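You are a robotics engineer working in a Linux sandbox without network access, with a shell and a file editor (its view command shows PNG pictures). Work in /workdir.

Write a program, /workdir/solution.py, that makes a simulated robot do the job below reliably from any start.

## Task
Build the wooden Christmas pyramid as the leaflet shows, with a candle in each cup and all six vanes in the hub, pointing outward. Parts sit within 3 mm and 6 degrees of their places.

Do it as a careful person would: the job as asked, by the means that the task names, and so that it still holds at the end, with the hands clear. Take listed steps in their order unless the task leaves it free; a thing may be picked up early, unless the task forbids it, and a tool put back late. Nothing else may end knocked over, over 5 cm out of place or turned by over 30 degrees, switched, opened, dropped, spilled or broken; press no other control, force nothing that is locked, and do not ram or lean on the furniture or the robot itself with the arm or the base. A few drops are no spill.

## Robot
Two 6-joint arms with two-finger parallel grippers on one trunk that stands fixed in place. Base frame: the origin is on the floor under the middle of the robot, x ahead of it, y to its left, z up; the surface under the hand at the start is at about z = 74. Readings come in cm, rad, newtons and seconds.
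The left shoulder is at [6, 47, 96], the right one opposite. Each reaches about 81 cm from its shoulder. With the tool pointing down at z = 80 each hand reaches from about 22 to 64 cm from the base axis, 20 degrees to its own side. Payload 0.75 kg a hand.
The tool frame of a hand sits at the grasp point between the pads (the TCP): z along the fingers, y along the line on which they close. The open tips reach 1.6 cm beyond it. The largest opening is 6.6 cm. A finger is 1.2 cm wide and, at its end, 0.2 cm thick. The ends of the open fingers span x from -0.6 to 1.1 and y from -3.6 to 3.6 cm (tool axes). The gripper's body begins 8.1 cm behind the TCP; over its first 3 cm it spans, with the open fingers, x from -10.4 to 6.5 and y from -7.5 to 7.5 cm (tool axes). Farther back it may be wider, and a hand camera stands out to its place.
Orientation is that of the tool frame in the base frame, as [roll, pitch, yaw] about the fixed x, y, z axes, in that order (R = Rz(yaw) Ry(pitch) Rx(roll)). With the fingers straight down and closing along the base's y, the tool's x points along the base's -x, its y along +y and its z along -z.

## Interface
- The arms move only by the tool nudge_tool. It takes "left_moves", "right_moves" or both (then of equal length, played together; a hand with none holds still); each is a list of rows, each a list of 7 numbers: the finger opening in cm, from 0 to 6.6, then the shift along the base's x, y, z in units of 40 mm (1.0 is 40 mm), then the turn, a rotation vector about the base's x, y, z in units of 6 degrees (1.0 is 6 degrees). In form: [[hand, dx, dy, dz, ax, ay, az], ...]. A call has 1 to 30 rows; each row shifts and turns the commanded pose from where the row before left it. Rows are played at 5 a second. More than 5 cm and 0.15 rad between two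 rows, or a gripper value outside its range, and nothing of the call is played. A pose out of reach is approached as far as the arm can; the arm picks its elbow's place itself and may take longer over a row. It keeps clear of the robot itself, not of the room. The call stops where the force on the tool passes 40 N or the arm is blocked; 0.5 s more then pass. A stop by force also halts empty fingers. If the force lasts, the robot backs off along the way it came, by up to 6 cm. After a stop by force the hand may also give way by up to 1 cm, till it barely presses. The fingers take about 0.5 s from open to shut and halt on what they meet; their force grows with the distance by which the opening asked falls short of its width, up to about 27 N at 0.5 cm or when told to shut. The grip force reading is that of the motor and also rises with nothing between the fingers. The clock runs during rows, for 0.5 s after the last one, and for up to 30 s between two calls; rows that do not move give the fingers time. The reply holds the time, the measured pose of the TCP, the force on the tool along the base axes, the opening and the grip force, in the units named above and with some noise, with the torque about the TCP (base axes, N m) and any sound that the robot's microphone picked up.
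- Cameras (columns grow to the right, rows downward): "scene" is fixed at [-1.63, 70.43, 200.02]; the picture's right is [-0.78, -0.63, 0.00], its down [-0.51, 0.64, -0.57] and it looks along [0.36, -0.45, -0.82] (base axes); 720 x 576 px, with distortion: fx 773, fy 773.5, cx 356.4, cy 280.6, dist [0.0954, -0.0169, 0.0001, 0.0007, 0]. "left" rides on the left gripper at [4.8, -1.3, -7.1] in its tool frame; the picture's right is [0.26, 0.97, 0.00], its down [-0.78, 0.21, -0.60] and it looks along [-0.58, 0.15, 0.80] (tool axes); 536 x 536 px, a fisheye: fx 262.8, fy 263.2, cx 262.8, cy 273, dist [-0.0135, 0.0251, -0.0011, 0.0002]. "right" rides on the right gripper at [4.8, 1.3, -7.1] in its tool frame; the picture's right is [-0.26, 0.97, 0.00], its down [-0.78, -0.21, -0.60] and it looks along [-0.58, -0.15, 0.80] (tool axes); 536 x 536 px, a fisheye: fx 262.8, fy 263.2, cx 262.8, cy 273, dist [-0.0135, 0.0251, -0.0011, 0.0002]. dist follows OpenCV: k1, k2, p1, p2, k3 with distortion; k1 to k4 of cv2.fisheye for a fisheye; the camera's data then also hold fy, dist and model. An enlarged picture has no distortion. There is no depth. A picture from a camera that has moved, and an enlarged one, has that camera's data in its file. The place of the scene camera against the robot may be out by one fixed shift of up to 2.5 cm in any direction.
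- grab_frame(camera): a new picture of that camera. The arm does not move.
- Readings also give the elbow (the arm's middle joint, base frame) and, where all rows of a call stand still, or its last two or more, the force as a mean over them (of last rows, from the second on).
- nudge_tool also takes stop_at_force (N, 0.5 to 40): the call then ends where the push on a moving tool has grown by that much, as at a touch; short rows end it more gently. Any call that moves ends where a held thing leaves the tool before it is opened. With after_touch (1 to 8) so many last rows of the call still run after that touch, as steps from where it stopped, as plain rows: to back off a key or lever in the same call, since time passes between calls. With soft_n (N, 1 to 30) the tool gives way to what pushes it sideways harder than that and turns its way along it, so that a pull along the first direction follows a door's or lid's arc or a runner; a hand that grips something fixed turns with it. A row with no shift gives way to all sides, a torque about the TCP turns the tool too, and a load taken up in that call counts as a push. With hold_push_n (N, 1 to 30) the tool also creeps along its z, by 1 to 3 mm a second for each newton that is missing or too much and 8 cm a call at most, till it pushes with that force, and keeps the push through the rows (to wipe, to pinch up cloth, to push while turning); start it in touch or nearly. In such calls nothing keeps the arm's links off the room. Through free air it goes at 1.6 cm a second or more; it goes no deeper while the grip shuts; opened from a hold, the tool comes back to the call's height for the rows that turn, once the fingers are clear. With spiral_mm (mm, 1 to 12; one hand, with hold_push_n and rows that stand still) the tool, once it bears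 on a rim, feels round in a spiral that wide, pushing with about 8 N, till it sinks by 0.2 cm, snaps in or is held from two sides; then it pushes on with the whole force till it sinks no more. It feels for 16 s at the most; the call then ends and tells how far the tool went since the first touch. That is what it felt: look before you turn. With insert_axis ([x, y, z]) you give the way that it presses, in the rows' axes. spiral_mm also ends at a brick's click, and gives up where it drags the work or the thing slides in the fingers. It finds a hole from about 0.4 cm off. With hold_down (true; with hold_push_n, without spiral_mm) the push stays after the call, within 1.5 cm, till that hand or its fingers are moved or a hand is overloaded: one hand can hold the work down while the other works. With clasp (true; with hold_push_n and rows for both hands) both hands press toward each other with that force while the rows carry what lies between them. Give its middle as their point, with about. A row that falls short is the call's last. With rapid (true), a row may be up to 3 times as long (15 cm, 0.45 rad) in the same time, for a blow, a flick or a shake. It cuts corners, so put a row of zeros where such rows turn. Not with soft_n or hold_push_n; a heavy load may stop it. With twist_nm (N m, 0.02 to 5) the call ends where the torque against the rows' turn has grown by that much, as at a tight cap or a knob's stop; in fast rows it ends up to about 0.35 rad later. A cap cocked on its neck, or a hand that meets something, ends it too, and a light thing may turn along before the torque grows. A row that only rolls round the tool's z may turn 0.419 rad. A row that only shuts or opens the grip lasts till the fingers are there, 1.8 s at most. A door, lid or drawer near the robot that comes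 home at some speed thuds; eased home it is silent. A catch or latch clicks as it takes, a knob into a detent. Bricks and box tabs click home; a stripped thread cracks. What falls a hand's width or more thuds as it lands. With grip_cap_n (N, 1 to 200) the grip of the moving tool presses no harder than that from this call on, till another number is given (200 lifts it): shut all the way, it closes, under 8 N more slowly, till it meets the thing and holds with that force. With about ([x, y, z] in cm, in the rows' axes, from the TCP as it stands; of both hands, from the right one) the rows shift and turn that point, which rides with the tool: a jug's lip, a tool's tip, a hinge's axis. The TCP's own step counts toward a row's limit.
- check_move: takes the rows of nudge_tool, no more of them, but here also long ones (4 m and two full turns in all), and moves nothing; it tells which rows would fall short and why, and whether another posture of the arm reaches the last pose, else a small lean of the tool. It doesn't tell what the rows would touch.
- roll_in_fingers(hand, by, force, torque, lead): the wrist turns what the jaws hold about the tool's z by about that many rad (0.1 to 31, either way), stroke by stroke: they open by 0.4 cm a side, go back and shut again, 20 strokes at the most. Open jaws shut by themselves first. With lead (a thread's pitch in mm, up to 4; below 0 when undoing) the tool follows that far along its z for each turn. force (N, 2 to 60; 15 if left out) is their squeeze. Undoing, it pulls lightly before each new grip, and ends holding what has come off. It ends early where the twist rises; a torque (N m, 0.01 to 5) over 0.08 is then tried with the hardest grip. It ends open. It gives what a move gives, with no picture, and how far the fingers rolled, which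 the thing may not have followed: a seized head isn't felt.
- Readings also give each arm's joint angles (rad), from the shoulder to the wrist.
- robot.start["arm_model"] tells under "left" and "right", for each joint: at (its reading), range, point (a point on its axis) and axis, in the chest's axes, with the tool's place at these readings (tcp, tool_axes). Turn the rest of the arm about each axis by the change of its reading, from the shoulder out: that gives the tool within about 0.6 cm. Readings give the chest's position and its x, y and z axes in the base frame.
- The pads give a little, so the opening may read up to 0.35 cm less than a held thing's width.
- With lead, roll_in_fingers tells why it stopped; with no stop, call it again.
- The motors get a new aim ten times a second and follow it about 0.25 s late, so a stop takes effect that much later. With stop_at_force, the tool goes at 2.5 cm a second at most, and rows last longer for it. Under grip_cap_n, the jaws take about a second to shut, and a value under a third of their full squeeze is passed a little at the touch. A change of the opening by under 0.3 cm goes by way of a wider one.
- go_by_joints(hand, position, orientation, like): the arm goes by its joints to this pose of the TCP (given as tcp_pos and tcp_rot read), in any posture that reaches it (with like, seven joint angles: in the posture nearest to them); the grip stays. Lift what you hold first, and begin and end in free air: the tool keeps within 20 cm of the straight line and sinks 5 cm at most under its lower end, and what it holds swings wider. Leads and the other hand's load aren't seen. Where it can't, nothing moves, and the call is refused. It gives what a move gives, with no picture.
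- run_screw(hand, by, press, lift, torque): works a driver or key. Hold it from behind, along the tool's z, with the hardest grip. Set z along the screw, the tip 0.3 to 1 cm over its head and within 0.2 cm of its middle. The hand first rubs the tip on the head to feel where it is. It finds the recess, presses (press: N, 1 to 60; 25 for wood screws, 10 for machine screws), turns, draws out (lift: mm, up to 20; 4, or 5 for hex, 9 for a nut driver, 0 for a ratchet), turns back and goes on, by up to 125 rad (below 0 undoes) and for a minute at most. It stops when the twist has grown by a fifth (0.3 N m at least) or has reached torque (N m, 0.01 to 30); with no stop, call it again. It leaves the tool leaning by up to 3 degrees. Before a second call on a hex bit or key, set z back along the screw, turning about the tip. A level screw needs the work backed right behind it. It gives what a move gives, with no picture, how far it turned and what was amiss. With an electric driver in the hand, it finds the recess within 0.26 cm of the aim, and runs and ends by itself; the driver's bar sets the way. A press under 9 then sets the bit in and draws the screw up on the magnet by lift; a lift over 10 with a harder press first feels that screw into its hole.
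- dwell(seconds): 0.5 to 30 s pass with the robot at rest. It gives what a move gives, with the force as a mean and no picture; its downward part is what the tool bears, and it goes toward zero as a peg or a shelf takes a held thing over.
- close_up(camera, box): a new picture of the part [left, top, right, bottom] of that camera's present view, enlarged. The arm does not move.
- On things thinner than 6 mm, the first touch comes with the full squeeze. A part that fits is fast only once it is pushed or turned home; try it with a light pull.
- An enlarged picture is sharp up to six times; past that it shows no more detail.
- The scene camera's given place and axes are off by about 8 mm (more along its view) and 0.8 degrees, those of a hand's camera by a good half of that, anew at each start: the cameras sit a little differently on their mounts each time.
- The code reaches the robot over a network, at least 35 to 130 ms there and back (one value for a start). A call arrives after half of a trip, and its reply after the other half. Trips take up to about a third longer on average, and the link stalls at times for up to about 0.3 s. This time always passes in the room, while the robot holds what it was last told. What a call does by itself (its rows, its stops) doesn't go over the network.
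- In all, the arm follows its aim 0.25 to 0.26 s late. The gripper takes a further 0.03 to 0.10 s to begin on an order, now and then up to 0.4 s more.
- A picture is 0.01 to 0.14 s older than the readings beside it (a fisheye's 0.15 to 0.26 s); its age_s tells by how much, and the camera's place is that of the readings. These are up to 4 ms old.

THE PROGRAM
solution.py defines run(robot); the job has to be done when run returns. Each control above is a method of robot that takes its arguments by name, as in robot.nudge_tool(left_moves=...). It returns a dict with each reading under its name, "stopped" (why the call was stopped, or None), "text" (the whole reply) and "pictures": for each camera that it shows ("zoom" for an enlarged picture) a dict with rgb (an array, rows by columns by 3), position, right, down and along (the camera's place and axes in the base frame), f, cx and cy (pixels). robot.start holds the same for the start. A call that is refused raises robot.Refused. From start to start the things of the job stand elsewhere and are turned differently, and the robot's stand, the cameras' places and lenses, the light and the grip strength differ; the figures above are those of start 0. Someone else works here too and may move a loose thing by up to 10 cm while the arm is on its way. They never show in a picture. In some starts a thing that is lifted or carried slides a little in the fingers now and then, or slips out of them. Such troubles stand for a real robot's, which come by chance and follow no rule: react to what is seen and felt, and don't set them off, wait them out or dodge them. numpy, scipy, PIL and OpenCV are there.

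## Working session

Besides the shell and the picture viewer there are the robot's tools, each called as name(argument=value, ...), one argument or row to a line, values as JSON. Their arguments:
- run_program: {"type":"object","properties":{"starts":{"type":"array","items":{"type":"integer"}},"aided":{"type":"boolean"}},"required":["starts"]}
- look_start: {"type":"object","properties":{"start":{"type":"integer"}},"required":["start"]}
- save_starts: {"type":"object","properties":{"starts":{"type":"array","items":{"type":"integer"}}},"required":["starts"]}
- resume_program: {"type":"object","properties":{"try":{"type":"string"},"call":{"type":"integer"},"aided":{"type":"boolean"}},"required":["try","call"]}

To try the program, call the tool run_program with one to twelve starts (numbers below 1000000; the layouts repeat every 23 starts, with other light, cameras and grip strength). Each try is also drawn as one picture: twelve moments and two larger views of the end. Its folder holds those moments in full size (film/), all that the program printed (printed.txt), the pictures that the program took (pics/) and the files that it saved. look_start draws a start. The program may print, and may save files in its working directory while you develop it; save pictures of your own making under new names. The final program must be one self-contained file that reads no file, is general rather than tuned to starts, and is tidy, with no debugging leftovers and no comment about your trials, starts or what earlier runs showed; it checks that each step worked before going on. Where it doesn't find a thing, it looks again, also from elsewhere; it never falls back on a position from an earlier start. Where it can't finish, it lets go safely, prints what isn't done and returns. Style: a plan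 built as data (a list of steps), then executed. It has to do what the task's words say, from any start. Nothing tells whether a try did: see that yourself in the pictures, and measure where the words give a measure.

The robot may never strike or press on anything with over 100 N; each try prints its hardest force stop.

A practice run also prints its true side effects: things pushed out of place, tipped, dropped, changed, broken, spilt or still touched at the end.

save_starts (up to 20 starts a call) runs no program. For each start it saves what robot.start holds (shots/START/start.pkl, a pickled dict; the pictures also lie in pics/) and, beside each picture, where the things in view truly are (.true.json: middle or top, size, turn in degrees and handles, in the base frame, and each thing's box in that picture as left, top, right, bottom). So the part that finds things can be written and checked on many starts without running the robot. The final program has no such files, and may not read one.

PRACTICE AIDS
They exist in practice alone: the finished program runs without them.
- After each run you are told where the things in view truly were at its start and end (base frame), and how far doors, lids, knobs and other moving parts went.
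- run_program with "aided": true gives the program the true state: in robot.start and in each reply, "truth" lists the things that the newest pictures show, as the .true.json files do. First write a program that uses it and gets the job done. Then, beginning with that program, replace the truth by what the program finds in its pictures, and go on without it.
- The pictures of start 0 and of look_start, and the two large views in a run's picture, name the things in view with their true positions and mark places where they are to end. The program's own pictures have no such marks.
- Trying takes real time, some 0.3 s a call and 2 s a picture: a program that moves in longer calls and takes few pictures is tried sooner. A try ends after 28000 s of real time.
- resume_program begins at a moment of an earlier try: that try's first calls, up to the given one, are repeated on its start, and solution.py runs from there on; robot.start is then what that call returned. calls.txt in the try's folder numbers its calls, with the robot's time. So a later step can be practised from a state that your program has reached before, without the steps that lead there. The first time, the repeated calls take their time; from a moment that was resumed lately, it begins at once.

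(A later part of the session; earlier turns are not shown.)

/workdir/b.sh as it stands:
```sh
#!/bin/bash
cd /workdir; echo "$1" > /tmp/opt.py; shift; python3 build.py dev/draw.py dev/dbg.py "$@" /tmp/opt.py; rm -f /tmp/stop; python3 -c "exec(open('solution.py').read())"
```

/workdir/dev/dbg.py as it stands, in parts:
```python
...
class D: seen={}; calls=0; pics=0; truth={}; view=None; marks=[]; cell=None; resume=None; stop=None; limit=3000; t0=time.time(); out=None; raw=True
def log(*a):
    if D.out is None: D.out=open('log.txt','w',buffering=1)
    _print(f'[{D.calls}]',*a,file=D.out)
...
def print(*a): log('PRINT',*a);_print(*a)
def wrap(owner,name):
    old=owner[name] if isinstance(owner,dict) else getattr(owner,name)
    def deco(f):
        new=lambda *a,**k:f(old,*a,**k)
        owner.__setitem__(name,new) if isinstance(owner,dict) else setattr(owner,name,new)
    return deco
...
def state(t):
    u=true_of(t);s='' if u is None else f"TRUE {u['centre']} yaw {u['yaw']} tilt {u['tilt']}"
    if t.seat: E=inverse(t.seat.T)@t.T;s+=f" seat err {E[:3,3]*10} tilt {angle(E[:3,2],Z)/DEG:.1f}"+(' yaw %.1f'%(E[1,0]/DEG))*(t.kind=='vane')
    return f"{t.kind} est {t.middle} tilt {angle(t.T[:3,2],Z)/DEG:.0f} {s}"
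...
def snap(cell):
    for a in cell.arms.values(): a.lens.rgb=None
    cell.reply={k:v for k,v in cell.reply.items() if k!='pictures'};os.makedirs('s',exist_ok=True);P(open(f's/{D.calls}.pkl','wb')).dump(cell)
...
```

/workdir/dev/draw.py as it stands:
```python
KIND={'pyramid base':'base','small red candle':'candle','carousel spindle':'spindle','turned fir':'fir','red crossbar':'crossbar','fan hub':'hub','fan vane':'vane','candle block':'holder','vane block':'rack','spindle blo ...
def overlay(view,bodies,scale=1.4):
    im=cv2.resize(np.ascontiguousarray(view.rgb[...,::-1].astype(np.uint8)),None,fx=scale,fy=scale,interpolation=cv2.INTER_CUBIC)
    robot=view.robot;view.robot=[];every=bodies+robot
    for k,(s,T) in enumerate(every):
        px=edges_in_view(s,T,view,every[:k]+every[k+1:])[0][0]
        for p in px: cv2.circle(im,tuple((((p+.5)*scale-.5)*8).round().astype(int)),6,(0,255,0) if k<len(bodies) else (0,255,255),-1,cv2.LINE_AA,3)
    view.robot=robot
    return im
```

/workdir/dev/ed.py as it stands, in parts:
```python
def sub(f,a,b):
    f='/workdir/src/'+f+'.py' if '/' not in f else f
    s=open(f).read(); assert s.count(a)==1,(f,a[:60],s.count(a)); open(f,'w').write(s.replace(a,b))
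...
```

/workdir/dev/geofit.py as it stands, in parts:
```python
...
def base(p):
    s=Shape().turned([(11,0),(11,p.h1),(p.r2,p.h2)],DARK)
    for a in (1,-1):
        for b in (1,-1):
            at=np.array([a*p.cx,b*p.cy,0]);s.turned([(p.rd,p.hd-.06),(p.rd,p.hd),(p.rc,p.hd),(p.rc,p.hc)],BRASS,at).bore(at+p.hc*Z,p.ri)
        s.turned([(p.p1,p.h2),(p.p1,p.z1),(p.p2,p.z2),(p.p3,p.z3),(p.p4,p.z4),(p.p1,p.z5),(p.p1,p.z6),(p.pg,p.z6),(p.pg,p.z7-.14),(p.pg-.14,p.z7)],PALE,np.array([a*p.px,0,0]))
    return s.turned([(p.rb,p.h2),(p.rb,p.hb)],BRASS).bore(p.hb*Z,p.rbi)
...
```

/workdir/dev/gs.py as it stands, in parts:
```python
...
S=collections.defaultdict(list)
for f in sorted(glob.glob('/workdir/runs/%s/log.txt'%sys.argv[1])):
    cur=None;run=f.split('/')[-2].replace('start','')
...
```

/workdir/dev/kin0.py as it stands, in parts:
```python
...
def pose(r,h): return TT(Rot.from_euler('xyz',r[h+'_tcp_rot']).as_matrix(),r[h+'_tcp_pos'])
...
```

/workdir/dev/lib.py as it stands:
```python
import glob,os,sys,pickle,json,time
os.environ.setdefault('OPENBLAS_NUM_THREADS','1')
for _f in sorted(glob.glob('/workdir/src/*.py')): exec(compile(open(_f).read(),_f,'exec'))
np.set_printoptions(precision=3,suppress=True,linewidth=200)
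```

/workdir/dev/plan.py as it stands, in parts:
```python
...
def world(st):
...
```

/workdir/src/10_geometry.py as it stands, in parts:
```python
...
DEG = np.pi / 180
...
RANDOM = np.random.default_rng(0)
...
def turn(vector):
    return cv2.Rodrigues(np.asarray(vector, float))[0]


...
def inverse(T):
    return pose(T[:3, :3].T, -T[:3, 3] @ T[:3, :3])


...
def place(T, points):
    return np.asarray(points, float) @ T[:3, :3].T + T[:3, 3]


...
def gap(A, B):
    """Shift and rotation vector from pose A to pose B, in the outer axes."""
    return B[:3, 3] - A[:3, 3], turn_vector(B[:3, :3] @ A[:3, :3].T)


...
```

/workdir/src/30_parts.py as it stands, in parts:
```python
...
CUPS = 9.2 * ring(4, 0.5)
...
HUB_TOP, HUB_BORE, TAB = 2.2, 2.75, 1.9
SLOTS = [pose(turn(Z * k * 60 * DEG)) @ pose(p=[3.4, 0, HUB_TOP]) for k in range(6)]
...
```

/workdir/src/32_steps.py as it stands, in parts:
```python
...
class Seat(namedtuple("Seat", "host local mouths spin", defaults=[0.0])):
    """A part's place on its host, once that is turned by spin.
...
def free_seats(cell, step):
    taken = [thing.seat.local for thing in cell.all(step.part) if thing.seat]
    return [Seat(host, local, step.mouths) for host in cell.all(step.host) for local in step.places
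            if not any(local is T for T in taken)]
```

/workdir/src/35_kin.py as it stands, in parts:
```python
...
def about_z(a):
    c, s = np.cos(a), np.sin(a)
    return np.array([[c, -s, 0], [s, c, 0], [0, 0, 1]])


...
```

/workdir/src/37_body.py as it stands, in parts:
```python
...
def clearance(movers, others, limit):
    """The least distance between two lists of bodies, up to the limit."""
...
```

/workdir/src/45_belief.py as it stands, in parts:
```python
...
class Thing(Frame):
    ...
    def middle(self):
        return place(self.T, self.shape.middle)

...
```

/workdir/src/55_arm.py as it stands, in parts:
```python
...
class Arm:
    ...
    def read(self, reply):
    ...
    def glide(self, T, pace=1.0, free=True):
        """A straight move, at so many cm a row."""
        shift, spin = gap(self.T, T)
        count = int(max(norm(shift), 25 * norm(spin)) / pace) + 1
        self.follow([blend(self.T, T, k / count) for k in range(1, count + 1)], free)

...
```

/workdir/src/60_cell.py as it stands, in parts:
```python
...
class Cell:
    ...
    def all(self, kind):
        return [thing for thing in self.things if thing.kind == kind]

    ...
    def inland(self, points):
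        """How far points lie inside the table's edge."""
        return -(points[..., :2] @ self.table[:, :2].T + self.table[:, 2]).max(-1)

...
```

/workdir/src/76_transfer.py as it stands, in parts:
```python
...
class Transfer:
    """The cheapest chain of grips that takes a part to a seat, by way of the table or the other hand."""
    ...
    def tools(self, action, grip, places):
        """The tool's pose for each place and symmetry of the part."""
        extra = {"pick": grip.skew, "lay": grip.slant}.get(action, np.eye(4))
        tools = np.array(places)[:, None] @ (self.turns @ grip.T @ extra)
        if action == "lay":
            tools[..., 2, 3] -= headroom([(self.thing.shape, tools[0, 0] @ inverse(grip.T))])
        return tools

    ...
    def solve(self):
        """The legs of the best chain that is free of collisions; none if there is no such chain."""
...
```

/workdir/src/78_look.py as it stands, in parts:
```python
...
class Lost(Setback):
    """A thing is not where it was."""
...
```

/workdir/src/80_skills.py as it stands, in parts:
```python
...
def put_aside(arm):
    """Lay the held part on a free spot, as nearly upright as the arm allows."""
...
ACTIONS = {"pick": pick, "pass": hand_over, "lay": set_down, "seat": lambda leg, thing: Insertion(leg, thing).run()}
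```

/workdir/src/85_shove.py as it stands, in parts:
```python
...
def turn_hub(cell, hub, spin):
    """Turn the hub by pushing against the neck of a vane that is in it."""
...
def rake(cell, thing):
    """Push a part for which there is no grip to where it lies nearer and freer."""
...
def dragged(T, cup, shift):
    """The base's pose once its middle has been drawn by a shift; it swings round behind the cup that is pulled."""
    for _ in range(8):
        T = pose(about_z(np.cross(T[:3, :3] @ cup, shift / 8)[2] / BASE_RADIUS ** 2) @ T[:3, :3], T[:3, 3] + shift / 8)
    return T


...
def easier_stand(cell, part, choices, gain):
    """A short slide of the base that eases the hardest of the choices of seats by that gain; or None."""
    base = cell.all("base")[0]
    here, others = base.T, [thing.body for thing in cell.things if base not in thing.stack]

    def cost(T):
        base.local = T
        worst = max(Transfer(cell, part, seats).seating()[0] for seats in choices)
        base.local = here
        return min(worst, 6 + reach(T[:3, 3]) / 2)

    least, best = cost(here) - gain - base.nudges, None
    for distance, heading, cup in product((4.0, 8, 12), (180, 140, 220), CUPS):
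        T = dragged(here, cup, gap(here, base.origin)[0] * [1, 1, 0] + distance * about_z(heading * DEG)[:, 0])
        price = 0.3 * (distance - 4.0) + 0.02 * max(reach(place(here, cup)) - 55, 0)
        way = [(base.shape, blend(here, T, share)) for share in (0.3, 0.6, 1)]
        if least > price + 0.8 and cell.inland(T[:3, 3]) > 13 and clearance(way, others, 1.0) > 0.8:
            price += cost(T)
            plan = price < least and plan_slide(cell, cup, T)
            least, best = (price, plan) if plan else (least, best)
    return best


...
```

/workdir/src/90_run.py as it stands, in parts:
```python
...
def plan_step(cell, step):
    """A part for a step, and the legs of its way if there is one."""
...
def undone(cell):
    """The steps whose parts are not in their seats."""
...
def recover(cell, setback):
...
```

```bash
cd /workdir && cat src/70_search.py src/72_survey.py
```

```text
# ---------------------------------------------------------------- finding things

def on_table(shape, T, choice=None):
    """The resting pose nearest to T, of the first so many."""
    rest = min(shape.rests[:choice], key=lambda rest: abs(place(rest, shape.middle)[2] - place(T, shape.middle)[2])
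               + 3 * (abs(rest[2, 2] - T[2, 2]) if shape.round else norm(rest[2, :3] - T[2, :3])))
    M = T[:3, :3] @ rest[:3, :3].T
    if shape.round and abs(rest[2, 2]) < 0.99:
        M = np.outer(T[:3, 2], rest[:3, 2])
    rest = pose(about_z(np.arctan2(M[1, 0] - M[0, 1], M[0, 0] + M[1, 1]))) @ rest
    return shifted(rest, (place(T, shape.middle) - place(rest, shape.middle)) * [1, 1, 0])


def lookalikes(shape, T):
    """Poses with much the same outline: the base may be turned by a quarter, a vane rolled about its length."""
    if shape is SHAPES["base"]:
        return [T, T @ pose(about_z(90 * DEG))]
    rolls = np.arange(4 if shape is SHAPES["vane"] else 1) * 90 * DEG
    return [T @ BLADE @ pose(turn(X * roll)) @ inverse(BLADE) for roll in rolls]


class Search:
    """Looks in a set of views for things that the known ones do not explain."""

    CORNER, CELL, COUNTS = np.array([14, -84, TABLE]), 0.4, np.array([230, 420, 70])

    def __init__(self, views, known):
        self.views, self.known, self.grids = views, known, {}
        reds = [body for body in known if body[0].colour in (RED, DARK)]
        self.masks = [view.uncovered(known + view.robot) | view.uncovered(reds) & (view.materials[RED] > 128)
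                      for view in views]
        self.floor = self.CORNER + np.stack(np.meshgrid(range(92), range(168), 0, indexing="ij"), -1)[:, :, 0]

    def votes(self, points, colour):
        """How many views show the colour at each point, and how many see the point at all."""
        return sum(np.array(view.votes(points, colour, mask), np.float32) for view, mask in zip(self.views, self.masks))

    def share(self, shape, T, colour):
        """How much of a body's place shows this colour."""
        yes, every = self.votes(place(T, shape.skin[:, :3] - 0.12 * shape.skin[:, 3:6]), colour)
        return yes.sum() / (every.sum() + 1)

    def nearness(self, points, limit):
        """Each point's distance from the known things, up to the limit."""
        distances = np.full(len(points), limit)
        for shape, T in self.known:
            local = unplace(T, points)
            near = shape.beyond(local) < limit
            distances[near] = np.minimum(distances[near], shape.distances(local[near]))
        return distances

    def is_known(self, shape, T):
        """Whether a known thing of this shape has much the same place."""
        doubles = (place(inverse(at) @ T, shape.cloud) for other, at in self.known if other is shape)
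        return any(np.median(shape.distances(points)) < 0.35 for points in doubles)

    def filled(self, points, colour):
        """From 0 to 1: how surely there is something of this colour at each point; below 0 inside known things."""
        if colour not in self.grids:
            self.grids[colour] = np.full(self.COUNTS.prod(), -128, np.int8)
        grid = self.grids[colour]
        cells = np.moveaxis(((points - self.CORNER) / self.CELL).astype(int), -1, 0)
        cells = np.ravel_multi_index(tuple(cells), self.COUNTS, mode="clip")
        new = np.unique(cells[grid[cells] == -128])
        centres = self.CORNER + (np.c_[np.unravel_index(new, self.COUNTS)] + 0.5) * self.CELL
        yes, every = self.votes(centres, colour)
        grid[new] = np.where(self.nearness(centres, 0.0) < -0.2, -30, 100 * (yes + 0.2) / (3 * every - 2 * yes + 0.7))
        return grid[cells] / 100 * (points[..., 2] > TABLE - 0.3)

    def table_outline(self):
        yes, every = self.votes(self.floor, BLUE)
        blue = cv2.morphologyEx((yes > 0.5 * every).astype(np.uint8), cv2.MORPH_OPEN, np.ones((3, 3)))
        labels = cv2.connectedComponents(blue)[1]
        areas = np.bincount(labels.ravel(), blue.ravel())
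        top = areas[labels] >= 0.12 * areas.max()
        return ConvexHull(cv2.boxPoints(cv2.minAreaRect(self.floor[top][:, :2].astype(np.float32)))).equations

    def scores(self, shape, R, p):
        """For a stack of poses: how well the shape is filled and the air beside it empty."""
        skin = shape.skin[np.random.default_rng(0).permutation(len(shape.skin))]
        kinds = skin[:, 6] * 2 + (np.abs(skin[:, 5]) > 0.7)
        skin = np.vstack([skin[kinds == kind][:40] for kind in np.unique(kinds)])
        total = 0
        for colour in np.unique(skin[:, 6]).astype(int):
            points, normals = np.split(skin[skin[:, 6] == colour, :6], 2, axis=1)
            air = points + (0.7 + shape.radius / 25) * normals
            inner, outer = (np.swapaxes(R @ v.T, 1, 2) + p[:, None] for v in (points - 0.12 * normals, air))
            weights = (shape.distances(air) > 0.4) * (1.01 - (R[:, 2] @ normals.T) ** 2)
            total = total + self.filled(inner, colour).mean(1) - 2 * (inner[..., 2] < TABLE - 0.3).mean(1)
            total = total - 0.7 * (np.maximum(self.filled(outer, colour), 0) * weights).sum(1) / weights.sum(1)
        return total

    def guesses(self, shape, seeds, tilt):
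        """Poses that score well, best first, from random trials that lean by about tilt."""
        def jolt(count, size):
            return Rotation.from_rotvec(RANDOM.normal(0, 1, (count, 3)) * size).as_matrix()

        def distinct(R, middles, scores, count):
            order = np.argsort(-scores)
            keys, kept = np.c_[middles[:, :2] / 3, R[:, :, 2] if shape.round else R[:, :, 0]], []
            while len(order) and len(kept) < count:
                kept.append(order[0])
                order = order[norm(keys[order] - keys[order[0]], axis=1) > 1]
            return kept

        def judged(R, middles):
            return self.scores(shape, R, middles - R @ shape.middle) - 0.1 * tilt * (middles[:, 2] - level)

        count = int(np.clip(30 * len(seeds), 1500, 5000))
        rests = np.array(shape.rests)
        rests = rests[RANDOM.integers(len(rests), size=count)]
        R = jolt(count, [tilt, tilt, 0]) @ jolt(count, 9 * Z) @ rests[:, :3, :3]
        hits = shape.skin[RANDOM.integers(len(shape.skin), size=count), :3]
        middles = seeds[RANDOM.integers(len(seeds), size=count)] + (R @ (shape.middle - hits)[..., None])[..., 0]
        middles[:, 2] = rests[:, 2, :3] @ shape.middle + rests[:, 2, 3] + RANDOM.uniform(0, 4 * tilt, count)
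        level = middles[:, 2].mean()
        best = distinct(R, middles, judged(R, middles), 40)
        R, middles = R[best], middles[best]
        for size in np.geomspace(1, 0.15, 16 if tilt else 8):
            size = size * (np.arange(20 * len(R)) % 20 > 0)[:, None] * [1, 1, 1]
            R = jolt(len(size), size * [tilt / 2, tilt / 2, 0.3]) @ R.repeat(20, 0)
            middles = middles.repeat(20, 0) + RANDOM.normal(0, size * [1, 1, tilt] * (0.4 + shape.radius / 12))
            scores = judged(R, middles)
            best = scores.reshape(-1, 20).argmax(1) + np.arange(0, len(R), 20)
            R, middles, scores = R[best], middles[best], scores[best]
        best = distinct(R, middles, scores, 7)
        return [pose(R[k], middles[k] - R[k] @ shape.middle) for k in best if scores[k] > 0.1]

    def check(self, shape, T, tilt, nested=0.3):
        """Fit the edges in the best views; give a mark from 0 to 1 and the pose."""
        def worth(pair):
            view, mask = pair
            pixels = view.project(unplace(view.T, place(T, shape.cloud)))
            u, v = pixels[view.holds(pixels)].astype(int).T
            return -mask[v, u].sum() / norm(view.T[:3, 3] - T[:3, 3])

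        views = [view for view, _ in sorted(zip(self.views, self.masks), key=worth)[:4]]
        size = 0.3 + shape.radius / 40
        cov = spread([size, size, 0.05 + 0.7 * tilt], [0.008 + 0.3 * tilt] * 2 + [0.7 / shape.radius], T[:3, :3])
        about = adjoint(pose(p=shape.middle))
        found = fit(shape, T, about @ cov @ about.T, views, self.known)
        if found is None or found.seen < 0.25 or self.is_known(shape, found.T):
            return 0, T
        body, rest = [(shape, found.T)], on_table(shape, found.T)
        room = clearance(body, self.known, 1.5)
        overlap = -min(room + nested, headroom(body) + 0.3, 0)
        floating = ramp(room, 0.5, 1.5) * ramp((place(found.T, shape.middle) - place(rest, shape.middle))[2], 0.6, 1.2)
        bare = max(self.share(shape, found.T, BLUE) - 0.03, 0)
        return found.quality - 0.5 * overlap - 0.4 * floating - 2 * bare, found.T

    def trials(self, shape, spots):
        """Tilts to try, each with the points over the spots at which the shape's colour shows."""
        spots = np.vstack([spots + RANDOM.uniform(-0.5, 0.5, spots.shape) + z * Z for z in (0.9, 1.1, 2, 3.3)])
        seeds, lean = spots[self.filled(spots, shape.colour) > 0.45], 0.6 * shape.portable
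        return [(0, seeds), (lean, seeds), (lean, seeds[self.nearness(seeds, 4.0) < 4])]

    def find(self, shape, inside, likely=()):
        """The best mark and pose for a thing of this shape; inside tells how deep points lie in the area to search."""
        def best():
            return max(found, key=lambda pair: pair[0])

        found = [(0, None)]
        for T in likely:
            for tilt in (0, 0.4) if self.share(shape, T, shape.colour) > 0.25 else ():
                mark, twin = self.check(shape, T, tilt, 3)
                found.append((mark - 0.25 * tilt, twin))
        for enough, border in ((0.7, 1.5), (0.62, 0), (0.55, 1), (0.55, -1)):
            for tilt, seeds in self.trials(shape, self.floor[(inside(self.floor) > border) & (best()[0] < enough)]):
                for T in self.guesses(shape, seeds, tilt) if len(seeds) and best()[0] < enough else ():
                    for twin in lookalikes(shape, T) if best()[0] < 0.7 else ():
                        mark, twin = self.check(shape, twin if tilt else on_table(shape, twin), tilt)
                        found.append((mark - 0.08 * tilt - ramp(inside(place(twin, shape.middle)), -1, -5), twin))
        return best()


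STATIONS = [(34, 14, 103, -15, 0), (46, 12, 105, -45, 15), (50, 30, 104, -25, 10),
            (50, 48, 104, -10, 5), (36, 54, 103, 15, -5), (33, 34, 102, -60, 0)]
FOUND, FARTHEST = 0.45, 80.0


def station(hand, x, y, z, yaw, lean):
    R = about_z(-SIDE[hand] * yaw * DEG) @ about_y(np.pi - lean * DEG)
    return pose(R, [x, -SIDE[hand] * y, z])


def overview(arm, stray=0.0):
    """Wide views from above one arm's half of the table."""
    park(arm.partner)
    views = []
    for numbers in STATIONS:
        T = station(arm.hand, *(numbers + stray * RANDOM.uniform(-1, 1, 5) * [6, 7, 0, 40, 10]))
        if slack(joints_for(arm.hand, T)) > 0 and find_route(arm, T):
            travel(arm, T)
            views.append(arm.cell.picture(arm))
    return views


def revisit(cell, views, measure=lambda view: None):
    """Measure in earlier views, then place their cameras by all that is known."""
    for action in (measure, cell.situate):
        for view in views:
            cell.recall(view.readings)
            action(view)
    cell.recall(cell.reply)


def usual_places(cell, kind):
    """The free holes in the block in which parts of this kind come, and their free seats."""
    block, holes = HOMES.get(kind, (None, []))
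    seats = [Seat(thing, hole, None) for thing in cell.all(block) for hole in holes]
    if any(thing.handled and thing.kind == kind for thing in cell.kit):
        seats += free_seats(cell, next(step for step in PLAN if step.part == kind))
    return [seat for seat in seats if all(norm(seat.T[:3, 3] - thing.T[:3, 3]) > 1 for thing in cell.all(kind))]


def discover(cell, thing, views, near=None, least=FOUND):
    """Look for a thing in the views and, if it is there, note its place."""
    def inside(points):
        depths = [cell.inland(points)] + ([] if thing.kind == "leaflet" else [FARTHEST - points[..., 0]])
        return np.min(depths + ([] if near is None else [23 - norm((points - near)[..., :2], axis=-1)]), axis=0)

    seats, count = usual_places(cell, thing.kind), len(SLOTS) if thing.kind == "hub" else 2
    likely = [seat.T @ T for seat in seats for T in (SYMMETRIES["hub"][:4] if thing.kind == "hub" else [np.eye(4)])]
    mark, T = Search(views, cell.bodies()).find(thing.shape, inside, likely)
    if mark > least:
        if any(other.parent is thing for other in cell.kit):
            T = min((T @ pose(about_z(2 * np.pi * k / count)) for k in range(count)), key=lambda T: apart(T, thing.T))
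        thing.lay(T, 0.4)
        for seat in seats:
            if seat.holds(thing, 0.8, 15):
                thing.seat, at, doubt = (seat, T, 0.2) if seat.mouths else (None, seat.T, 0.05)
                thing.put(seat.host, at, [0.1, 0.1, doubt], 0.03, seat.T)
        thing.found, thing.origin = True, thing.T
        revisit(cell, views, lambda view: cell.track(thing, view))


def take_stock(cell, views, near=None):
    """Strike off the things that have gone from their places, and look for all that are missing."""
    gone = []
    revisit(cell, views, lambda view: gone.extend(cell.scan(view)))
    for thing in gone:
        thing.found = gone.count(thing) < 2
    for thing in cell.kit:
        if not thing.found:
            discover(cell, thing, views, near)


def find_base(cell, views):
    """Find the base in a single view, bring all views into agreement on it, and let them decide where its posts are."""
    cell.table = Search(views, []).table_outline()
    base, best = cell.kit[0], (0, None)
    for view in sorted(views, key=lambda view: abs(view.T[1, 3]))[:6]:
        if best[0] < 0.65:
            found = Search([view], []).find(base.shape, cell.inland)
            best = max(best, found, key=lambda pair: pair[0])
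    mark, T = best
    for _ in range(2 if mark > FOUND else 0):
        if apart(T, base.T) > 5:
            base.lay(T, 2.0)
            base.found, base.origin = True, base.T
            views.sort(key=lambda view: norm(view.T[:3, 3] - base.middle))
            revisit(cell, views, lambda view: cell.track(base, view))
            cell.table = Search(views, cell.bodies()).table_outline()
            T = max(lookalikes(*base.body), key=lambda twin: Search(views, []).check(base.shape, twin, 0)[0])
    return base.found


def survey(cell):
    """Learn where the cameras sit, how the readings err and where everything lies."""
    views = []
    for arm in cell.arms.values():
        arm.glide(shifted(arm.T, Z * max(0.5, 103 - arm.T[2, 3])), 2)
    for stray in (0, 1, 1):
        fresh = []
        for arm in cell.arms.values():
            own = overview(arm, stray)
            for shape, T in finger_bodies(np.eye(4), WIDE):
                finger = Frame(cell.belief, arm, T, spread(0.03, 0.004))
                revisit(cell, own, lambda view: cell.measure(finger, shape, view, []))
            fresh += own
        views = fresh + views[:6]
        if cell.things or find_base(cell, views):
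            take_stock(cell, views)
        if all(thing.found for thing in cell.kit if thing.shape.portable or thing.kind == "base"):
            break
```

```bash
cd /workdir && grep -h "== MOVED" runs/*/log.txt | awk '{print $4}' | sort | uniq -c; grep "== MOVED" runs/*/log.txt | sed 's/runs\///;s/\/log.txt//' | cut -c1-110 | awk '!s[substr($1,5,8) $4]++' | head -60; cat dev/ed.py; cat build.py
```

```text
     30 base
      9 crossbar
      1 fir
      3 hub
022_start22:[436] == MOVED crossbar [66.5, 22.6, 74.6] [67.1, 22.0, 74.6] hands [66. 25. 76.] [ 27. -47. 106.]
022_start9:[414] == MOVED fir [32.7, 34.2, 78.0] [33.2, 37.2, 75.8] hands [37. 38. 83.] [ 27. -47. 106.]
022_start9:[495] == MOVED crossbar [69.9, 21.2, 74.6] [63.1, 24.7, 74.6] hands [66. 23. 76.] [ 27. -47. 106.]
023_start1:[42] == MOVED base [52.9, 11.3, 83.0] [57.2, 16.4, 83.0] hands [56. 20. 92.] [ 27. -47. 106.]
024_start17:[135] == MOVED base [59.5, 6.6, 83.0] [54.2, 2.9, 83.0] hands [47. -3. 78.] [ 27. -47. 106.]
024_start2:[87] == MOVED base [57.2, 16.5, 83.0] [54.5, 17.6, 83.0] hands [47. 22. 78.] [ 27. -47. 106.]
024_start2:[457] == MOVED crossbar [75.9, 36.8, 74.6] [70.1, 36.8, 74.6] hands [73. 37. 76.] [ 27. -47. 106.]
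024_start21:[566] == MOVED crossbar [53.8, 16.6, 74.6] [47.3, 18.1, 74.6] hands [50. 17. 78.] [ 27. -47. 106.]
024_start27:[527] == MOVED hub [61.0, -15.7, 76.6] [65.3, -7.3, 76.6] hands [ 27.  47. 106.] [ 60. -18.  82.]
024_start3:[98] == MOVED base [59.5, 11.7, 83.0] [56.9, 13.9, 83.0] hands [51. 22. 79.] [ 27. -47. 106.]
024_start31:[1131] == MOVED base [51.1, -3.3, 83.0] [49.5, -1.1, 83.0] hands [54.  7. 78.] [ 27. -47. 106.]
025_start24:[56] == MOVED base [52.9, 11.3, 83.0] [48.3, 12.5, 83.0] hands [40.  7. 78.] [ 27. -47. 106.]
025_start25:[58] == MOVED base [57.2, 16.5, 83.0] [52.8, 16.6, 83.0] hands [45. 20. 78.] [ 27. -47. 106.]
025_start25:[434] == MOVED crossbar [75.9, 36.8, 74.6] [69.1, 36.7, 74.6] hands [72. 37. 76.] [ 27. -47. 106.]
025_start26:[56] == MOVED base [59.5, 11.7, 83.0] [56.7, 14.0, 83.0] hands [51. 22. 78.] [ 27. -47. 106.]
025_start28:[466] == MOVED crossbar [70.9, 22.7, 74.6] [71.7, 17.6, 74.6] hands [65. 23. 80.] [ 27. -47. 106.]
025_start32:[537] == MOVED crossbar [69.9, 21.2, 74.6] [62.2, 22.5, 74.6] hands [65. 22. 76.] [ 27. -47. 106.]
025_start34:[56] == MOVED base [52.4, 0.5, 83.0] [50.7, -0.9, 83.0] hands [43.  5. 78.] [ 27. -47. 106.]
025_start45:[592] == MOVED hub [62.7, -29.6, 76.6] [65.7, -25.1, 76.6] hands [ 27.  47. 106.] [ 60. -28.  82.]
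025_start52:[131] == MOVED base [50.9, 13.4, 83.0] [50.4, 13.3, 83.0] hands [59.  8. 87.] [56. -7. 87.]
026_start49:[55] == MOVED base [59.5, 11.7, 83.0] [56.7, 12.1, 83.0] hands [48.  9. 79.] [ 27. -47. 106.]
026_start59:[55] == MOVED base [55.5, -1.4, 83.0] [52.1, -1.5, 83.0] hands [ 27.  48. 107.] [46. -7. 79.]
026_start59:[620] == MOVED hub [63.1, -25.6, 76.6] [58.8, -18.0, 76.6] hands [ 27.  47. 106.] [ 62. -28.  82.]
026_start61:[54] == MOVED base [54.4, 6.8, 83.0] [52.5, 6.6, 83.0] hands [ 27.  47. 107.] [45.  1. 78.]
026_start63:[56] == MOVED base [59.5, 6.6, 83.0] [54.1, 2.6, 83.0] hands [47. -3. 78.] [ 27. -47. 106.]
026_start65:[131] == MOVED base [56.5, 1.6, 83.0] [53.0, 1.4, 83.0] hands [47.  9. 79.] [ 27. -47. 106.]
def sub(f,a,b):
    f='/workdir/src/'+f+'.py' if '/' not in f else f
    s=open(f).read(); assert s.count(a)==1,(f,a[:60],s.count(a)); open(f,'w').write(s.replace(a,b))
def cut(f,a,b,new):
    f='/workdir/src/'+f+'.py';s=open(f).read();i=s.index(a);j=s.index(b,i) if b else len(s);open(f,'w').write(s[:i]+new+s[j:])
import sys,glob
open('/workdir/solution.py','w').write(''.join(open(f).read() for f in sorted(glob.glob('/workdir/src/*.py'))+sys.argv[1:]).rstrip()+'\n')
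```

```bash
cd /workdir && python3 - <<'E'
exec(open('dev/ed.py').read())
sub('85_shove','''    """A short slide of the base that eases the hardest of the choices of seats by that gain; or None."""
''','''    """A short slide of the base that eases the hardest of the choices of seats by that gain; or None.

    Slides towards the robot come first; any other one has to be worth a surcharge.
    """
''')
sub('85_shove','''    for distance, heading, cup in product((4.0, 8, 12), (180, 140, 220), CUPS):
        T = dragged(here, cup, gap(here, base.origin)[0] * [1, 1, 0] + distance * about_z(heading * DEG)[:, 0])
        price = 0.3 * (distance - 4.0) + 0.02''','''    slides = [*product((4.0, 8, 12), (180, 140, 220), [0]), *RANDOM.uniform([1, 0, 2.5], [12, 360, 2.5], (120, 3))]
    for (distance, heading, surcharge), cup in product(slides, CUPS):
        T = dragged(here, cup, gap(here, base.origin)[0] * [1, 1, 0] + distance * about_z(heading * DEG)[:, 0])
        price = surcharge + 0.3 * max(distance - 4.0, 0) + 0.02''')
E
cat > dev/stress.py <<'E'
import sys;ARGS=sys.argv[1:]
__name__='x';exec(open('/workdir/dev/plan.py').read())
def shove(arm,tools,thing): out.append(f"shove{(tools[-1][:3,3]-tools[0][:3,3])[:2].round()}")
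def look_for(*a): pass
def sight(*a): pass
def disturb(cell,t,rng):
    others=[o.body for o in cell.things if t not in o.stack]
    for _ in range(200):
        s=about_z(rng.uniform(0,7))[:,0]*rng.uniform(5,10);m=t.middle*[1,1,0]
        T=pose(about_z(rng.uniform(-.6,.6)),m+s)@pose(p=-m)@t.T
        if clearance([(t.shape,T)],others,2)>1 and cell.inland(place(T,t.shape.corners)).min()>0: t.local=T;t.origin=T;return s
def go(cell,until):
    for n in range(40):
        if not undone(cell): return True
        step=undone(cell)[0]
        if step.part==until: return True
        t,legs=plan_step(cell,step);seats=free_seats(cell,step)
        st_=easier_stand(cell,t,[[s] for s in seats],0.6) if step.part=='candle' else None if legs else easier_stand(cell,t,[seats],10)
        if st_ is not None: st_=st_[3];B=cell.kit[0];B.nudges+=1;out.append('slide%s%.0f'%(gap(B.T,st_)[0][:2].round(),gap(B.T,st_)[1][2]/DEG));B.local=st_;continue
        h=legs and legs[-1].target.spin
        try:
            if h: out.append('turn');turn_hub(cell,legs[-1].target.host,np.clip(h,-1.3,1.3));continue
            if not legs:
                if t.parent: raise Lost(t)
                rake(cell,t);continue
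        except Setback:
            out.append('!'+t.kind)
            if out[-4:]==out[-1:]*4: return False
            continue
        out.append(t.kind[:1]+str(len(legs)))
        s=legs[-1].target;t.parent,t.local,t.seat=s.host,s.local,s
kind,until,seed0,n=ARGS[0],ARGS[1],int(ARGS[2]),int(ARGS[3])
for seed in range(seed0,seed0+n):
    rng=np.random.default_rng(seed);cell=world(str(103+seed%23));t=cell.all(kind);out=[];t0=time.time()
    if len(cell.things)<19: continue
    s=disturb(cell,t[0],rng);at=t[0].middle[:2].round()
    ok=go(cell,until);print(seed,'ok' if ok else 'FAIL',at,'%.0fs'%(time.time()-t0),*out,flush=True)
E
(timeout 560 python3 dev/stress.py base spindle 0 69 > /tmp/s1.txt 2>&1 &) ; timeout 560 python3 dev/stress.py base spindle 69 69 > /tmp/s2.txt 2>&1; sleep 5; cat /tmp/s1.txt /tmp/s2.txt | wc -l;  cat /tmp/s1.txt /tmp/s2.txt | grep -E 'FAIL|!|slide.*slide|Error'
```

```text
116
```

```bash
cd /workdir && cat /tmp/s1.txt /tmp/s2.txt | grep slide | awk '{print}' | sort -t'[' -k2 -n -r | head -24;  cat /tmp/s1.txt /tmp/s2.txt | grep -c slide; cat > /tmp/p2.py <<'E'
import sys;sys.argv=['x','base','spindle','0','0']
exec(open('/workdir/dev/stress.py').read())
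for k in range(8):
    rng=np.random.default_rng(k)
    cell=world('226');b=cell.kit[0];b.local=pose(about_z(-119*DEG+rng.normal(0,.05)),b.T[:3,3]+[-4+rng.normal(0,.5),4.8+rng.normal(0,.5),0]);b.origin=b.T;out=[];t0=time.time()
    print(go(cell,'spindle'),b.origin[:2,3],'%.0fs'%(time.time()-t0),*out,flush=True)
E
python3 /tmp/p2.py
```

```text
8 ok [64. -5.] 10s slide[-9.  8.]22 c2 c3 c2 c2
100 ok [64. -2.] 5s slide[-8.  0.]-34 c3 c2 c2 c2
84 ok [63.  3.] 13s slide[-4.  0.]-12 c2 c3 c2 c2
14 ok [63. 13.] 8s slide[-9.  8.]-7 c2 c2 c2 c2
132 ok [63. -1.] 5s slide[-4.  0.]-16 c3 c2 c2 c2
94 ok [62.  1.] 7s slide[-3. -3.]-1 c2 c3 c2 c2
91 ok [62.  9.] 8s slide[-8.  0.]-22 c2 c3 c2 c2
77 ok [62. -4.] 5s slide[-8.  0.]-34 c3 c2 c2 c2
55 ok [62. -5.] 5s slide[-8.  0.]30 c3 c2 c2 c2
38 ok [62.  4.] 6s slide[-4.  0.]15 c2 c3 c2 c2
37 ok [62. 19.] 10s slide[-8.  0.]27 c2 c2 c2 c2
31 ok [62.  2.] 7s slide[-4.  0.]14 c3 c2 c2 c2
134 ok [62.  7.] 7s slide[-6. -5.]-4 c2 c3 c2 c2
117 ok [62. -2.] 6s slide[-8.  0.]-29 c2 c3 c2 c2
106 ok [62. 19.] 10s slide[-8.  0.]28 c2 c2 c2 c2
61 ok [61.  5.] 23s slide[-5.  5.]26 c2 c2 c2 c2
53 ok [61. -4.] 7s slide[-4.  0.]13 c3 c2 c2 c2
45 ok [61.  5.] 6s slide[-6.  5.]30 c2 c2 c2 c2
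34 ok [61. -0.] 6s slide[-3.  3.]2 c3 c2 c2 c2
137 ok [61.  8.] 5s slide[-3. -3.]-0 c2 c3 c2 c2
103 ok [61. -1.] 5s slide[-8.  0.]-35 c3 c2 c3 c2
101 ok [61.  1.] 4s slide[-4.  0.]-13 c2 c2 c2 c2
90 ok [60. -1.] 2s slide[-4.  0.]-14 c3 c2 c2 c2
9 ok [60. -2.] 3s slide[-4.  0.]11 c3 c2 c3 c2
78
True [52.969  6.954] 15s slide[-2. -2.]12 c2 c3 c2 c2
True [53.446  6.799] 7s slide[-2. -3.]14 c2 c3 c2 c2
True [52.773  6.428] 21s slide[-3. -5.]19 c2 c3 c2 c2
True [51.757  6.843] 2s c2 c3 c2 c2
True [52.947  7.466] 20s slide[-2. -2.]13 c2 c3 c2 c2
True [52.373  6.51 ] 37s slide[-1. -5.]17 c2 c3 c2 c2
True [53.923  5.358] 6s slide[-3. -3.]17 c2 c3 c2 c2
True [53.184  6.497] 21s slide[-2. -1.]12 c2 c3 c2 c2
```

```bash
cd /workdir && (timeout 570 python3 dev/stress.py crossbar hub 200 69 > /tmp/s1.txt 2>&1 &) ; timeout 570 python3 dev/stress.py hub vane 300 69 > /tmp/s2.txt 2>&1; sleep 2; wc -l /tmp/s1.txt /tmp/s2.txt;  cat /tmp/s1.txt /tmp/s2.txt | grep -E 'FAIL|!|slide.*slide|Error|shove'
```

```text
  60 /tmp/s1.txt
  60 /tmp/s2.txt
 120 total
205 ok [76. 21.] 5s c2 c3 c2 c2 s2 f2 shove[-1.  1.] c3
208 ok [82. 35.] 4s c2 c3 c2 c2 s2 f2 shove[-0.  0.] c3
218 ok [73. 27.] 3s c2 c2 c2 c2 s2 f2 shove[-5.  3.] c2
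228 ok [70. 14.] 6s c2 c3 c2 c2 s2 f2 shove[-4.  4.] c3
244 ok [82. 41.] 16s slide[-4.  0.]11 c2 c2 c2 c2 s2 f2 shove[-1. -0.] shove[-7.  5.] c3
249 ok [74. 35.] 9s slide[-4.  0.]-11 c2 c3 c2 c2 s2 f2 shove[-8.  4.] c3
257 ok [81. 31.] 7s slide[-3.  3.]-17 c2 c2 c2 c2 s2 f2 shove[0. 0.] c3
313 ok [ 66. -20.] 19s slide[-4.  0.]11 c2 c2 c2 c2 s2 f2 shove[-7.  1.] c3 h3
320 ok [ 67. -26.] 6s c2 c3 c2 c2 s2 f2 shove[-9. -0.] c3 h2
336 FAIL [ 75. -11.] 30s slide[-4.  0.]11 c2 c2 c2 c2 s2 f2 shove[-7.  1.] c3 !hub !hub !hub !hub
343 ok [ 67. -25.] 6s c2 c3 c2 c2 s2 f2 shove[-9.  1.] c3 h2
359 FAIL [ 77. -10.] 29s slide[-4.  0.]11 c2 c2 c2 c2 s2 f2 shove[-6.  4.] c3 !hub !hub !hub !hub
366 ok [ 67. -14.] 4s c2 c3 c2 c2 s2 f2 shove[-9.  3.] c3 h2
```

```bash
cd /workdir && cat > dev/t8.py <<'E'
@wrap(G,'hangs_on')
def _(old,arm,block,hole):
    r=old(arm,block,hole);log('== HANGS',bool(r),state(block));return r
@wrap(G,'grasp')
def _(old,leg,t,hold):
    block,hole=t.parent,t.local
    old(leg,t,hold)
    if block and getattr(block,'kind',0)=='rack':
        s=-np.sign(hole[0,3])*np.sign(hole[1,0])*D.way
        log('== slot',hole[0,3],'roll',s*D.roll,'failures',len(t.failures))
        leg.arm.glide(t.T@pose(turn(X*s*D.roll*DEG))@inverse(t.local),0.5,False)
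def build(cell):
    D.cell=cell;base,hub=cell.all('base')[0],cell.all('hub')[0]
    seats=[Seat(base,pose(p=19*Z)@s,[TAB]) for s in SLOTS];setback=None
    for n in range(14):
        try:
            if setback: recover(cell,setback);setback=None;continue
            held=[a for a in cell.arms.values() if a.held]
            if held: put_aside(held[0]);continue
            vs=sorted([v for v in cell.all('vane') if v.parent],key=lambda v:-abs(v.local[0,3]))
            if not vs or sum(v.handled and not v.parent for v in cell.all('vane'))>=2: return
            snap(cell);legs=Transfer(cell,vs[0],seats).solve()
            ACTIONS['pick'](legs[0],vs[0])
        except Setback as e: print('Setback:',e);setback=e
E
./b.sh "D.limit=1500;D.roll=7;D.way=-1" dev/t8.py; cat lg.sh rg.sh
```

```text
#!/bin/bash
# lg.sh RUN[_START] [pattern] [width]
for d in /workdir/runs/${1/_/_start}$([[ $1 == *_* ]] || echo '_*'); do echo "## $(basename $d)"; grep -E "${2:-==|PRINT|SOUND|END|Error}" $d/log.txt | sed -e 's/ q \[.*\] t/ t/' -e '/END/!s/ t [0-9.]*\( real.*\)\?$//' -e 's/est \[[^]]*\] tilt [0-9]* //' -e 's/skew 0//' -e 's/PRINT Setback: the/!/' -e 's/stopped: stopped in.*left the tool.*/LEFT TOOL/' -e 's/  */ /g' -e 's/== //' | cut -c1-${3:-130} | paste -sd' ' ; done
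#!/bin/bash
# rg.sh RUN_START from to [width]
awk -F'[][]' -v a=$2 -v b=$3 '$2+0>=a && $2+0<=b' /workdir/runs/${1/_/_start}/log.txt | sed -e 's/  */ /g' -e 's/look [0-9]* /look /' | cut -c1-${4:-130}
```

run_program(
  starts=[225,224,216,223],
  aided=true,
)

```text
start 225: the program ran to its end; ended at 396 s after 252 calls; force stops 0; side effects: none; picture: runs/035_start225/film.png
truly, at the start (base frame, cm): pyramid base middle [52.0, -5.0, 83.0], turned -90.0 degrees; small red candle middle [34.9, 28.7, 78.1], turned -90.0 degrees; small red candle middle [35.0, 24.7, 78.1], turned -90.0 degrees; small red candle middle [35.0, 20.7, 78.1], turned -90.0 degrees; small red candle middle [35.0, 16.7, 78.1], turned -90.0 degrees; carousel spindle middle [49.7, 33.5, 83.4], turned 138.0 degrees; turned fir middle [36.0, 2.2, 78.0], turned -19.0 degrees; red crossbar middle [65.8, 16.1, 74.6], turned 142.0 degrees; fan hub middle [61.9, -24.2, 76.6], turned -158.0 degrees; fan vane middle [40.1, -21.4, 76.6], turned 13.0 degrees; fan vane middle [41.2, -26.3, 76.6], turned 13.0 degrees; fan vane middle [60.2, -40.2, 75.0], turned 33.0 degrees; fan vane middle [43.4, -36.0, 76.6], turned 13.0 degrees; fan vane middle [33.6, -8.4, 75.0], turned 18.0 degrees; fan vane middle [37.5, -55.0, 75.0], turned 136.0 degrees; vane block middle [38.8, -34.5, 75.3], turned -77.0 degrees
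truly, at the end (base frame, cm): pyramid base middle [52.0, -5.0, 83.0], turned -90.0 degrees; small red candle middle [34.9, 28.7, 78.1], turned -90.0 degrees; small red candle middle [35.0, 24.7, 78.1], turned -90.0 degrees; small red candle middle [35.0, 20.7, 78.1], turned -90.0 degrees; small red candle middle [35.0, 16.7, 78.1], turned -90.0 degrees; carousel spindle middle [49.7, 33.5, 83.4], turned 138.0 degrees; turned fir middle [36.0, 2.2, 78.0], turned -19.0 degrees; red crossbar middle [65.8, 16.1, 74.6], turned 142.0 degrees; fan hub middle [61.9, -24.2, 76.6], turned -158.0 degrees; fan vane middle [51.7, -43.5, 75.0], turned -70.0 degrees; fan vane middle [47.5, -26.6, 75.0], turned 139.0 degrees; fan vane middle [60.2, -40.2, 75.0], turned 33.0 degrees; fan vane middle [43.6, -36.4, 76.6], turned 14.0 degrees; fan vane middle [33.6, -8.4, 75.0], turned 18.0 degrees; fan vane middle [37.5, -55.0, 75.0], turned 136.0 degrees; vane block middle [38.9, -35.1, 75.3], turned -76.0 degrees
Setback: the vane binds in the rack
Setback: the vane binds in the rack
Setback: the vane binds in the rack
Setback: the vane binds in the rack
Setback: the vane is not where it was
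Not done: candle 1 in a cup, candle 2 in a cup, candle 3 in a cup, candle 4 in a cup, spindle in the bearing, fir over the spindle, crossbar on the posts, hub on the spindle, vane 1 in the hub, vane 2 in the hub, vane 3 in the hub, vane 4 in the hub, vane 5 in the hub, vane 6 in the hub

start 224: the program ran to its end; ended at 193 s after 111 calls; force stops 0; side effects: none; picture: runs/035_start224/film.png
truly, at the start (base frame, cm): pyramid base middle [59.5, 6.6, 83.0], turned 89.0 degrees; small red candle middle [39.5, 41.6, 78.1], turned -86.0 degrees; small red candle middle [39.8, 37.6, 78.1], turned -86.0 degrees; small red candle middle [40.1, 33.7, 78.1], turned -86.0 degrees; small red candle middle [40.4, 29.7, 78.1], turned -86.0 degrees; carousel spindle middle [50.5, 35.0, 84.4], turned -98.0 degrees; turned fir middle [58.2, 23.2, 78.0], turned -99.0 degrees; red crossbar middle [66.7, 34.4, 74.6], turned -89.0 degrees; fan hub middle [63.0, -12.2, 76.6], turned 170.0 degrees; fan vane middle [49.2, -12.6, 76.6], turned -3.0 degrees; fan vane middle [51.7, -22.2, 75.0], turned -10.0 degrees; fan vane middle [38.0, -18.1, 75.0], turned -101.0 degrees; fan vane middle [72.8, -29.6, 75.0], turned 169.0 degrees; fan vane middle [38.1, 6.5, 75.0], turned 51.0 degrees; fan vane middle [47.7, -47.2, 75.0], turned -128.0 degrees; vane block middle [44.3, -24.9, 75.3], turned -93.0 degrees
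truly, at the end (base frame, cm): pyramid base middle [59.5, 6.6, 83.0], turned 89.0 degrees; small red candle middle [39.5, 41.6, 78.1], turned -86.0 degrees; small red candle middle [39.8, 37.6, 78.1], turned -86.0 degrees; small red candle middle [40.1, 33.7, 78.1], turned -86.0 degrees; small red candle middle [40.4, 29.7, 78.1], turned -86.0 degrees; carousel spindle middle [50.5, 35.0, 84.4], turned -98.0 degrees; turned fir middle [58.2, 23.2, 78.0], turned -99.0 degrees; red crossbar middle [66.7, 34.4, 74.6], turned -89.0 degrees; fan hub middle [63.0, -12.2, 76.6], turned 170.0 degrees; fan vane middle [54.7, -34.5, 75.0], turned -26.0 degrees; fan vane middle [52.1, -22.1, 75.0], turned -10.0 degrees; fan vane middle [38.0, -18.1, 75.0], turned -101.0 degrees; fan vane middle [72.8, -29.6, 75.0], turned 169.0 degrees; fan vane middle [38.1, 6.5, 75.0], turned 51.0 degrees; fan vane middle [47.7, -47.2, 75.0], turned -128.0 degrees; candle block middle [39.9, 35.6, 75.0], turned -86.0 degrees
Setback: the vane binds in the rack
Not done: candle 1 in a cup, candle 2 in a cup, candle 3 in a cup, candle 4 in a cup, spindle in the bearing, fir over the spindle, crossbar on the posts, hub on the spindle, vane 1 in the hub, vane 2 in the hub, vane 3 in the hub, vane 4 in the hub, vane 5 in the hub, vane 6 in the hub

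start 216: the program ran to its end; ended at 254 s after 166 calls; force stops 0; side effects: none; picture: runs/035_start216/film.png
truly, at the start (base frame, cm): pyramid base middle [54.2, -1.1, 83.0], turned 174.0 degrees; small red candle middle [33.9, 25.2, 78.1], turned -84.0 degrees; small red candle middle [34.3, 21.2, 78.1], turned -84.0 degrees; small red candle middle [34.8, 17.3, 78.1], turned -84.0 degrees; small red candle middle [35.2, 13.3, 78.1], turned -84.0 degrees; carousel spindle middle [47.8, 43.6, 83.9], turned 152.0 degrees; turned fir middle [32.7, 34.2, 78.0], turned -80.0 degrees; red crossbar middle [69.9, 21.2, 74.6], turned -103.0 degrees; fan hub middle [62.8, -20.8, 76.6], turned -88.0 degrees; fan vane middle [34.3, 1.9, 75.0], turned 137.0 degrees; fan vane middle [49.8, -21.1, 75.0], turned 102.0 degrees; fan vane middle [56.6, -48.7, 75.0], turned -13.0 degrees; fan vane middle [63.5, -36.1, 75.0], turned -51.0 degrees; fan vane middle [39.8, -31.9, 76.6], turned 10.0 degrees; fan vane middle [40.7, -36.8, 76.6], turned 10.0 degrees; vane block middle [34.3, -25.3, 75.3], turned -80.0 degrees
truly, at the end (base frame, cm): pyramid base middle [54.2, -1.1, 83.0], turned 174.0 degrees; small red candle middle [33.9, 25.2, 78.1], turned -84.0 degrees; small red candle middle [34.3, 21.2, 78.1], turned -84.0 degrees; small red candle middle [34.8, 17.3, 78.1], turned -84.0 degrees; small red candle middle [35.2, 13.3, 78.1], turned -84.0 degrees; carousel spindle middle [47.8, 43.6, 83.9], turned 152.0 degrees; turned fir middle [32.7, 34.2, 78.0], turned -80.0 degrees; red crossbar middle [69.9, 21.2, 74.6], turned -103.0 degrees; fan hub middle [62.8, -20.8, 76.6], turned -88.0 degrees; fan vane middle [34.3, 1.9, 75.0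], turned 137.0 degrees; fan vane middle [49.8, -21.1, 75.0], turned 102.0 degrees; fan vane middle [56.6, -48.7, 75.0], turned -13.0 degrees; fan vane middle [63.5, -36.1, 75.0], turned -51.0 degrees; fan vane middle [51.8, -32.9, 75.0], turned -144.0 degrees; fan vane middle [43.3, -44.9, 75.0], turned -19.0 degrees; vane block middle [35.2, -24.9, 75.3], turned -82.0 degrees
Setback: the vane binds in the rack
Setback: the vane binds in the rack
Not done: candle 1 in a cup, candle 2 in a cup, candle 3 in a cup, candle 4 in a cup, spindle in the bearing, fir over the spindle, crossbar on the posts, hub on the spindle, vane 1 in the hub, vane 2 in the hub, vane 3 in the hub, vane 4 in the hub, vane 5 in the hub, vane 6 in the hub

start 223: the program ran to its end; ended at 369 s after 231 calls; force stops 0; side effects: none; picture: runs/035_start223/film.png
truly, at the start (base frame, cm): pyramid base middle [47.0, 5.0, 83.0], turned -90.0 degrees; small red candle middle [27.3, 33.6, 78.1], turned -82.0 degrees; small red candle middle [27.9, 29.7, 78.1], turned -82.0 degrees; small red candle middle [28.4, 25.7, 78.1], turned -82.0 degrees; small red candle middle [29.0, 21.8, 78.1], turned -82.0 degrees; carousel spindle middle [40.2, 24.2, 83.9], turned -150.0 degrees; turned fir middle [63.6, 12.7, 78.0], turned 80.0 degrees; red crossbar middle [67.2, 33.2, 74.6], turned 17.0 degrees; fan hub middle [57.9, -19.6, 76.6], turned 51.0 degrees; fan vane middle [30.1, 1.9, 75.0], turned -137.0 degrees; fan vane middle [46.8, -13.8, 75.0], turned -82.0 degrees; fan vane middle [62.1, -31.8, 75.0], turned -36.0 degrees; fan vane middle [35.4, -25.0, 76.6], turned 2.0 degrees; fan vane middle [48.5, -32.8, 75.0], turned -30.0 degrees; fan vane middle [35.7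, -35.0, 76.6], turned 2.0 degrees; vane block middle [31.1, -22.6, 75.3], turned -88.0 degrees
truly, at the end (base frame, cm): pyramid base middle [47.0, 5.0, 83.0], turned -90.0 degrees; small red candle middle [27.3, 33.6, 78.1], turned -82.0 degrees; small red candle middle [27.9, 29.7, 78.1], turned -82.0 degrees; small red candle middle [28.4, 25.7, 78.1], turned -82.0 degrees; small red candle middle [29.0, 21.8, 78.1], turned -82.0 degrees; carousel spindle middle [40.2, 24.2, 83.9], turned -150.0 degrees; turned fir middle [63.6, 12.7, 78.0], turned 80.0 degrees; red crossbar middle [67.2, 33.2, 74.6], turned 17.0 degrees; fan hub middle [57.9, -19.6, 76.6], turned 51.0 degrees; fan vane middle [30.1, 1.9, 75.0], turned -137.0 degrees; fan vane middle [46.8, -13.8, 75.0], turned -82.0 degrees; fan vane middle [62.1, -31.8, 75.0], turned -36.0 degrees; fan vane middle [41.7, -45.9, 75.0], turned -5.0 degrees; fan vane middle [48.5, -32.8, 75.0], turned -30.0 degrees; fan vane middle [52.0, -43.7, 75.0], turned -173.0 degrees; candle block middle [28.1, 27.7, 75.0], turned -82.0 degrees
Setback: the vane binds in the rack
Setback: the vane binds in the rack
Setback: the vane binds in the rack
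Setback: the vane binds in the rack
Not done: candle 1 in a cup, candle 2 in a cup, candle 3 in a cup, candle 4 in a cup, spindle in the bearing, fir over the spindle, crossbar on the posts, hub on the spindle, vane 1 in the hub, vane 2 in the hub, vane 3 in the hub, vane 4 in the hub, vane 5 in the hub, vane 6 in the hub
```

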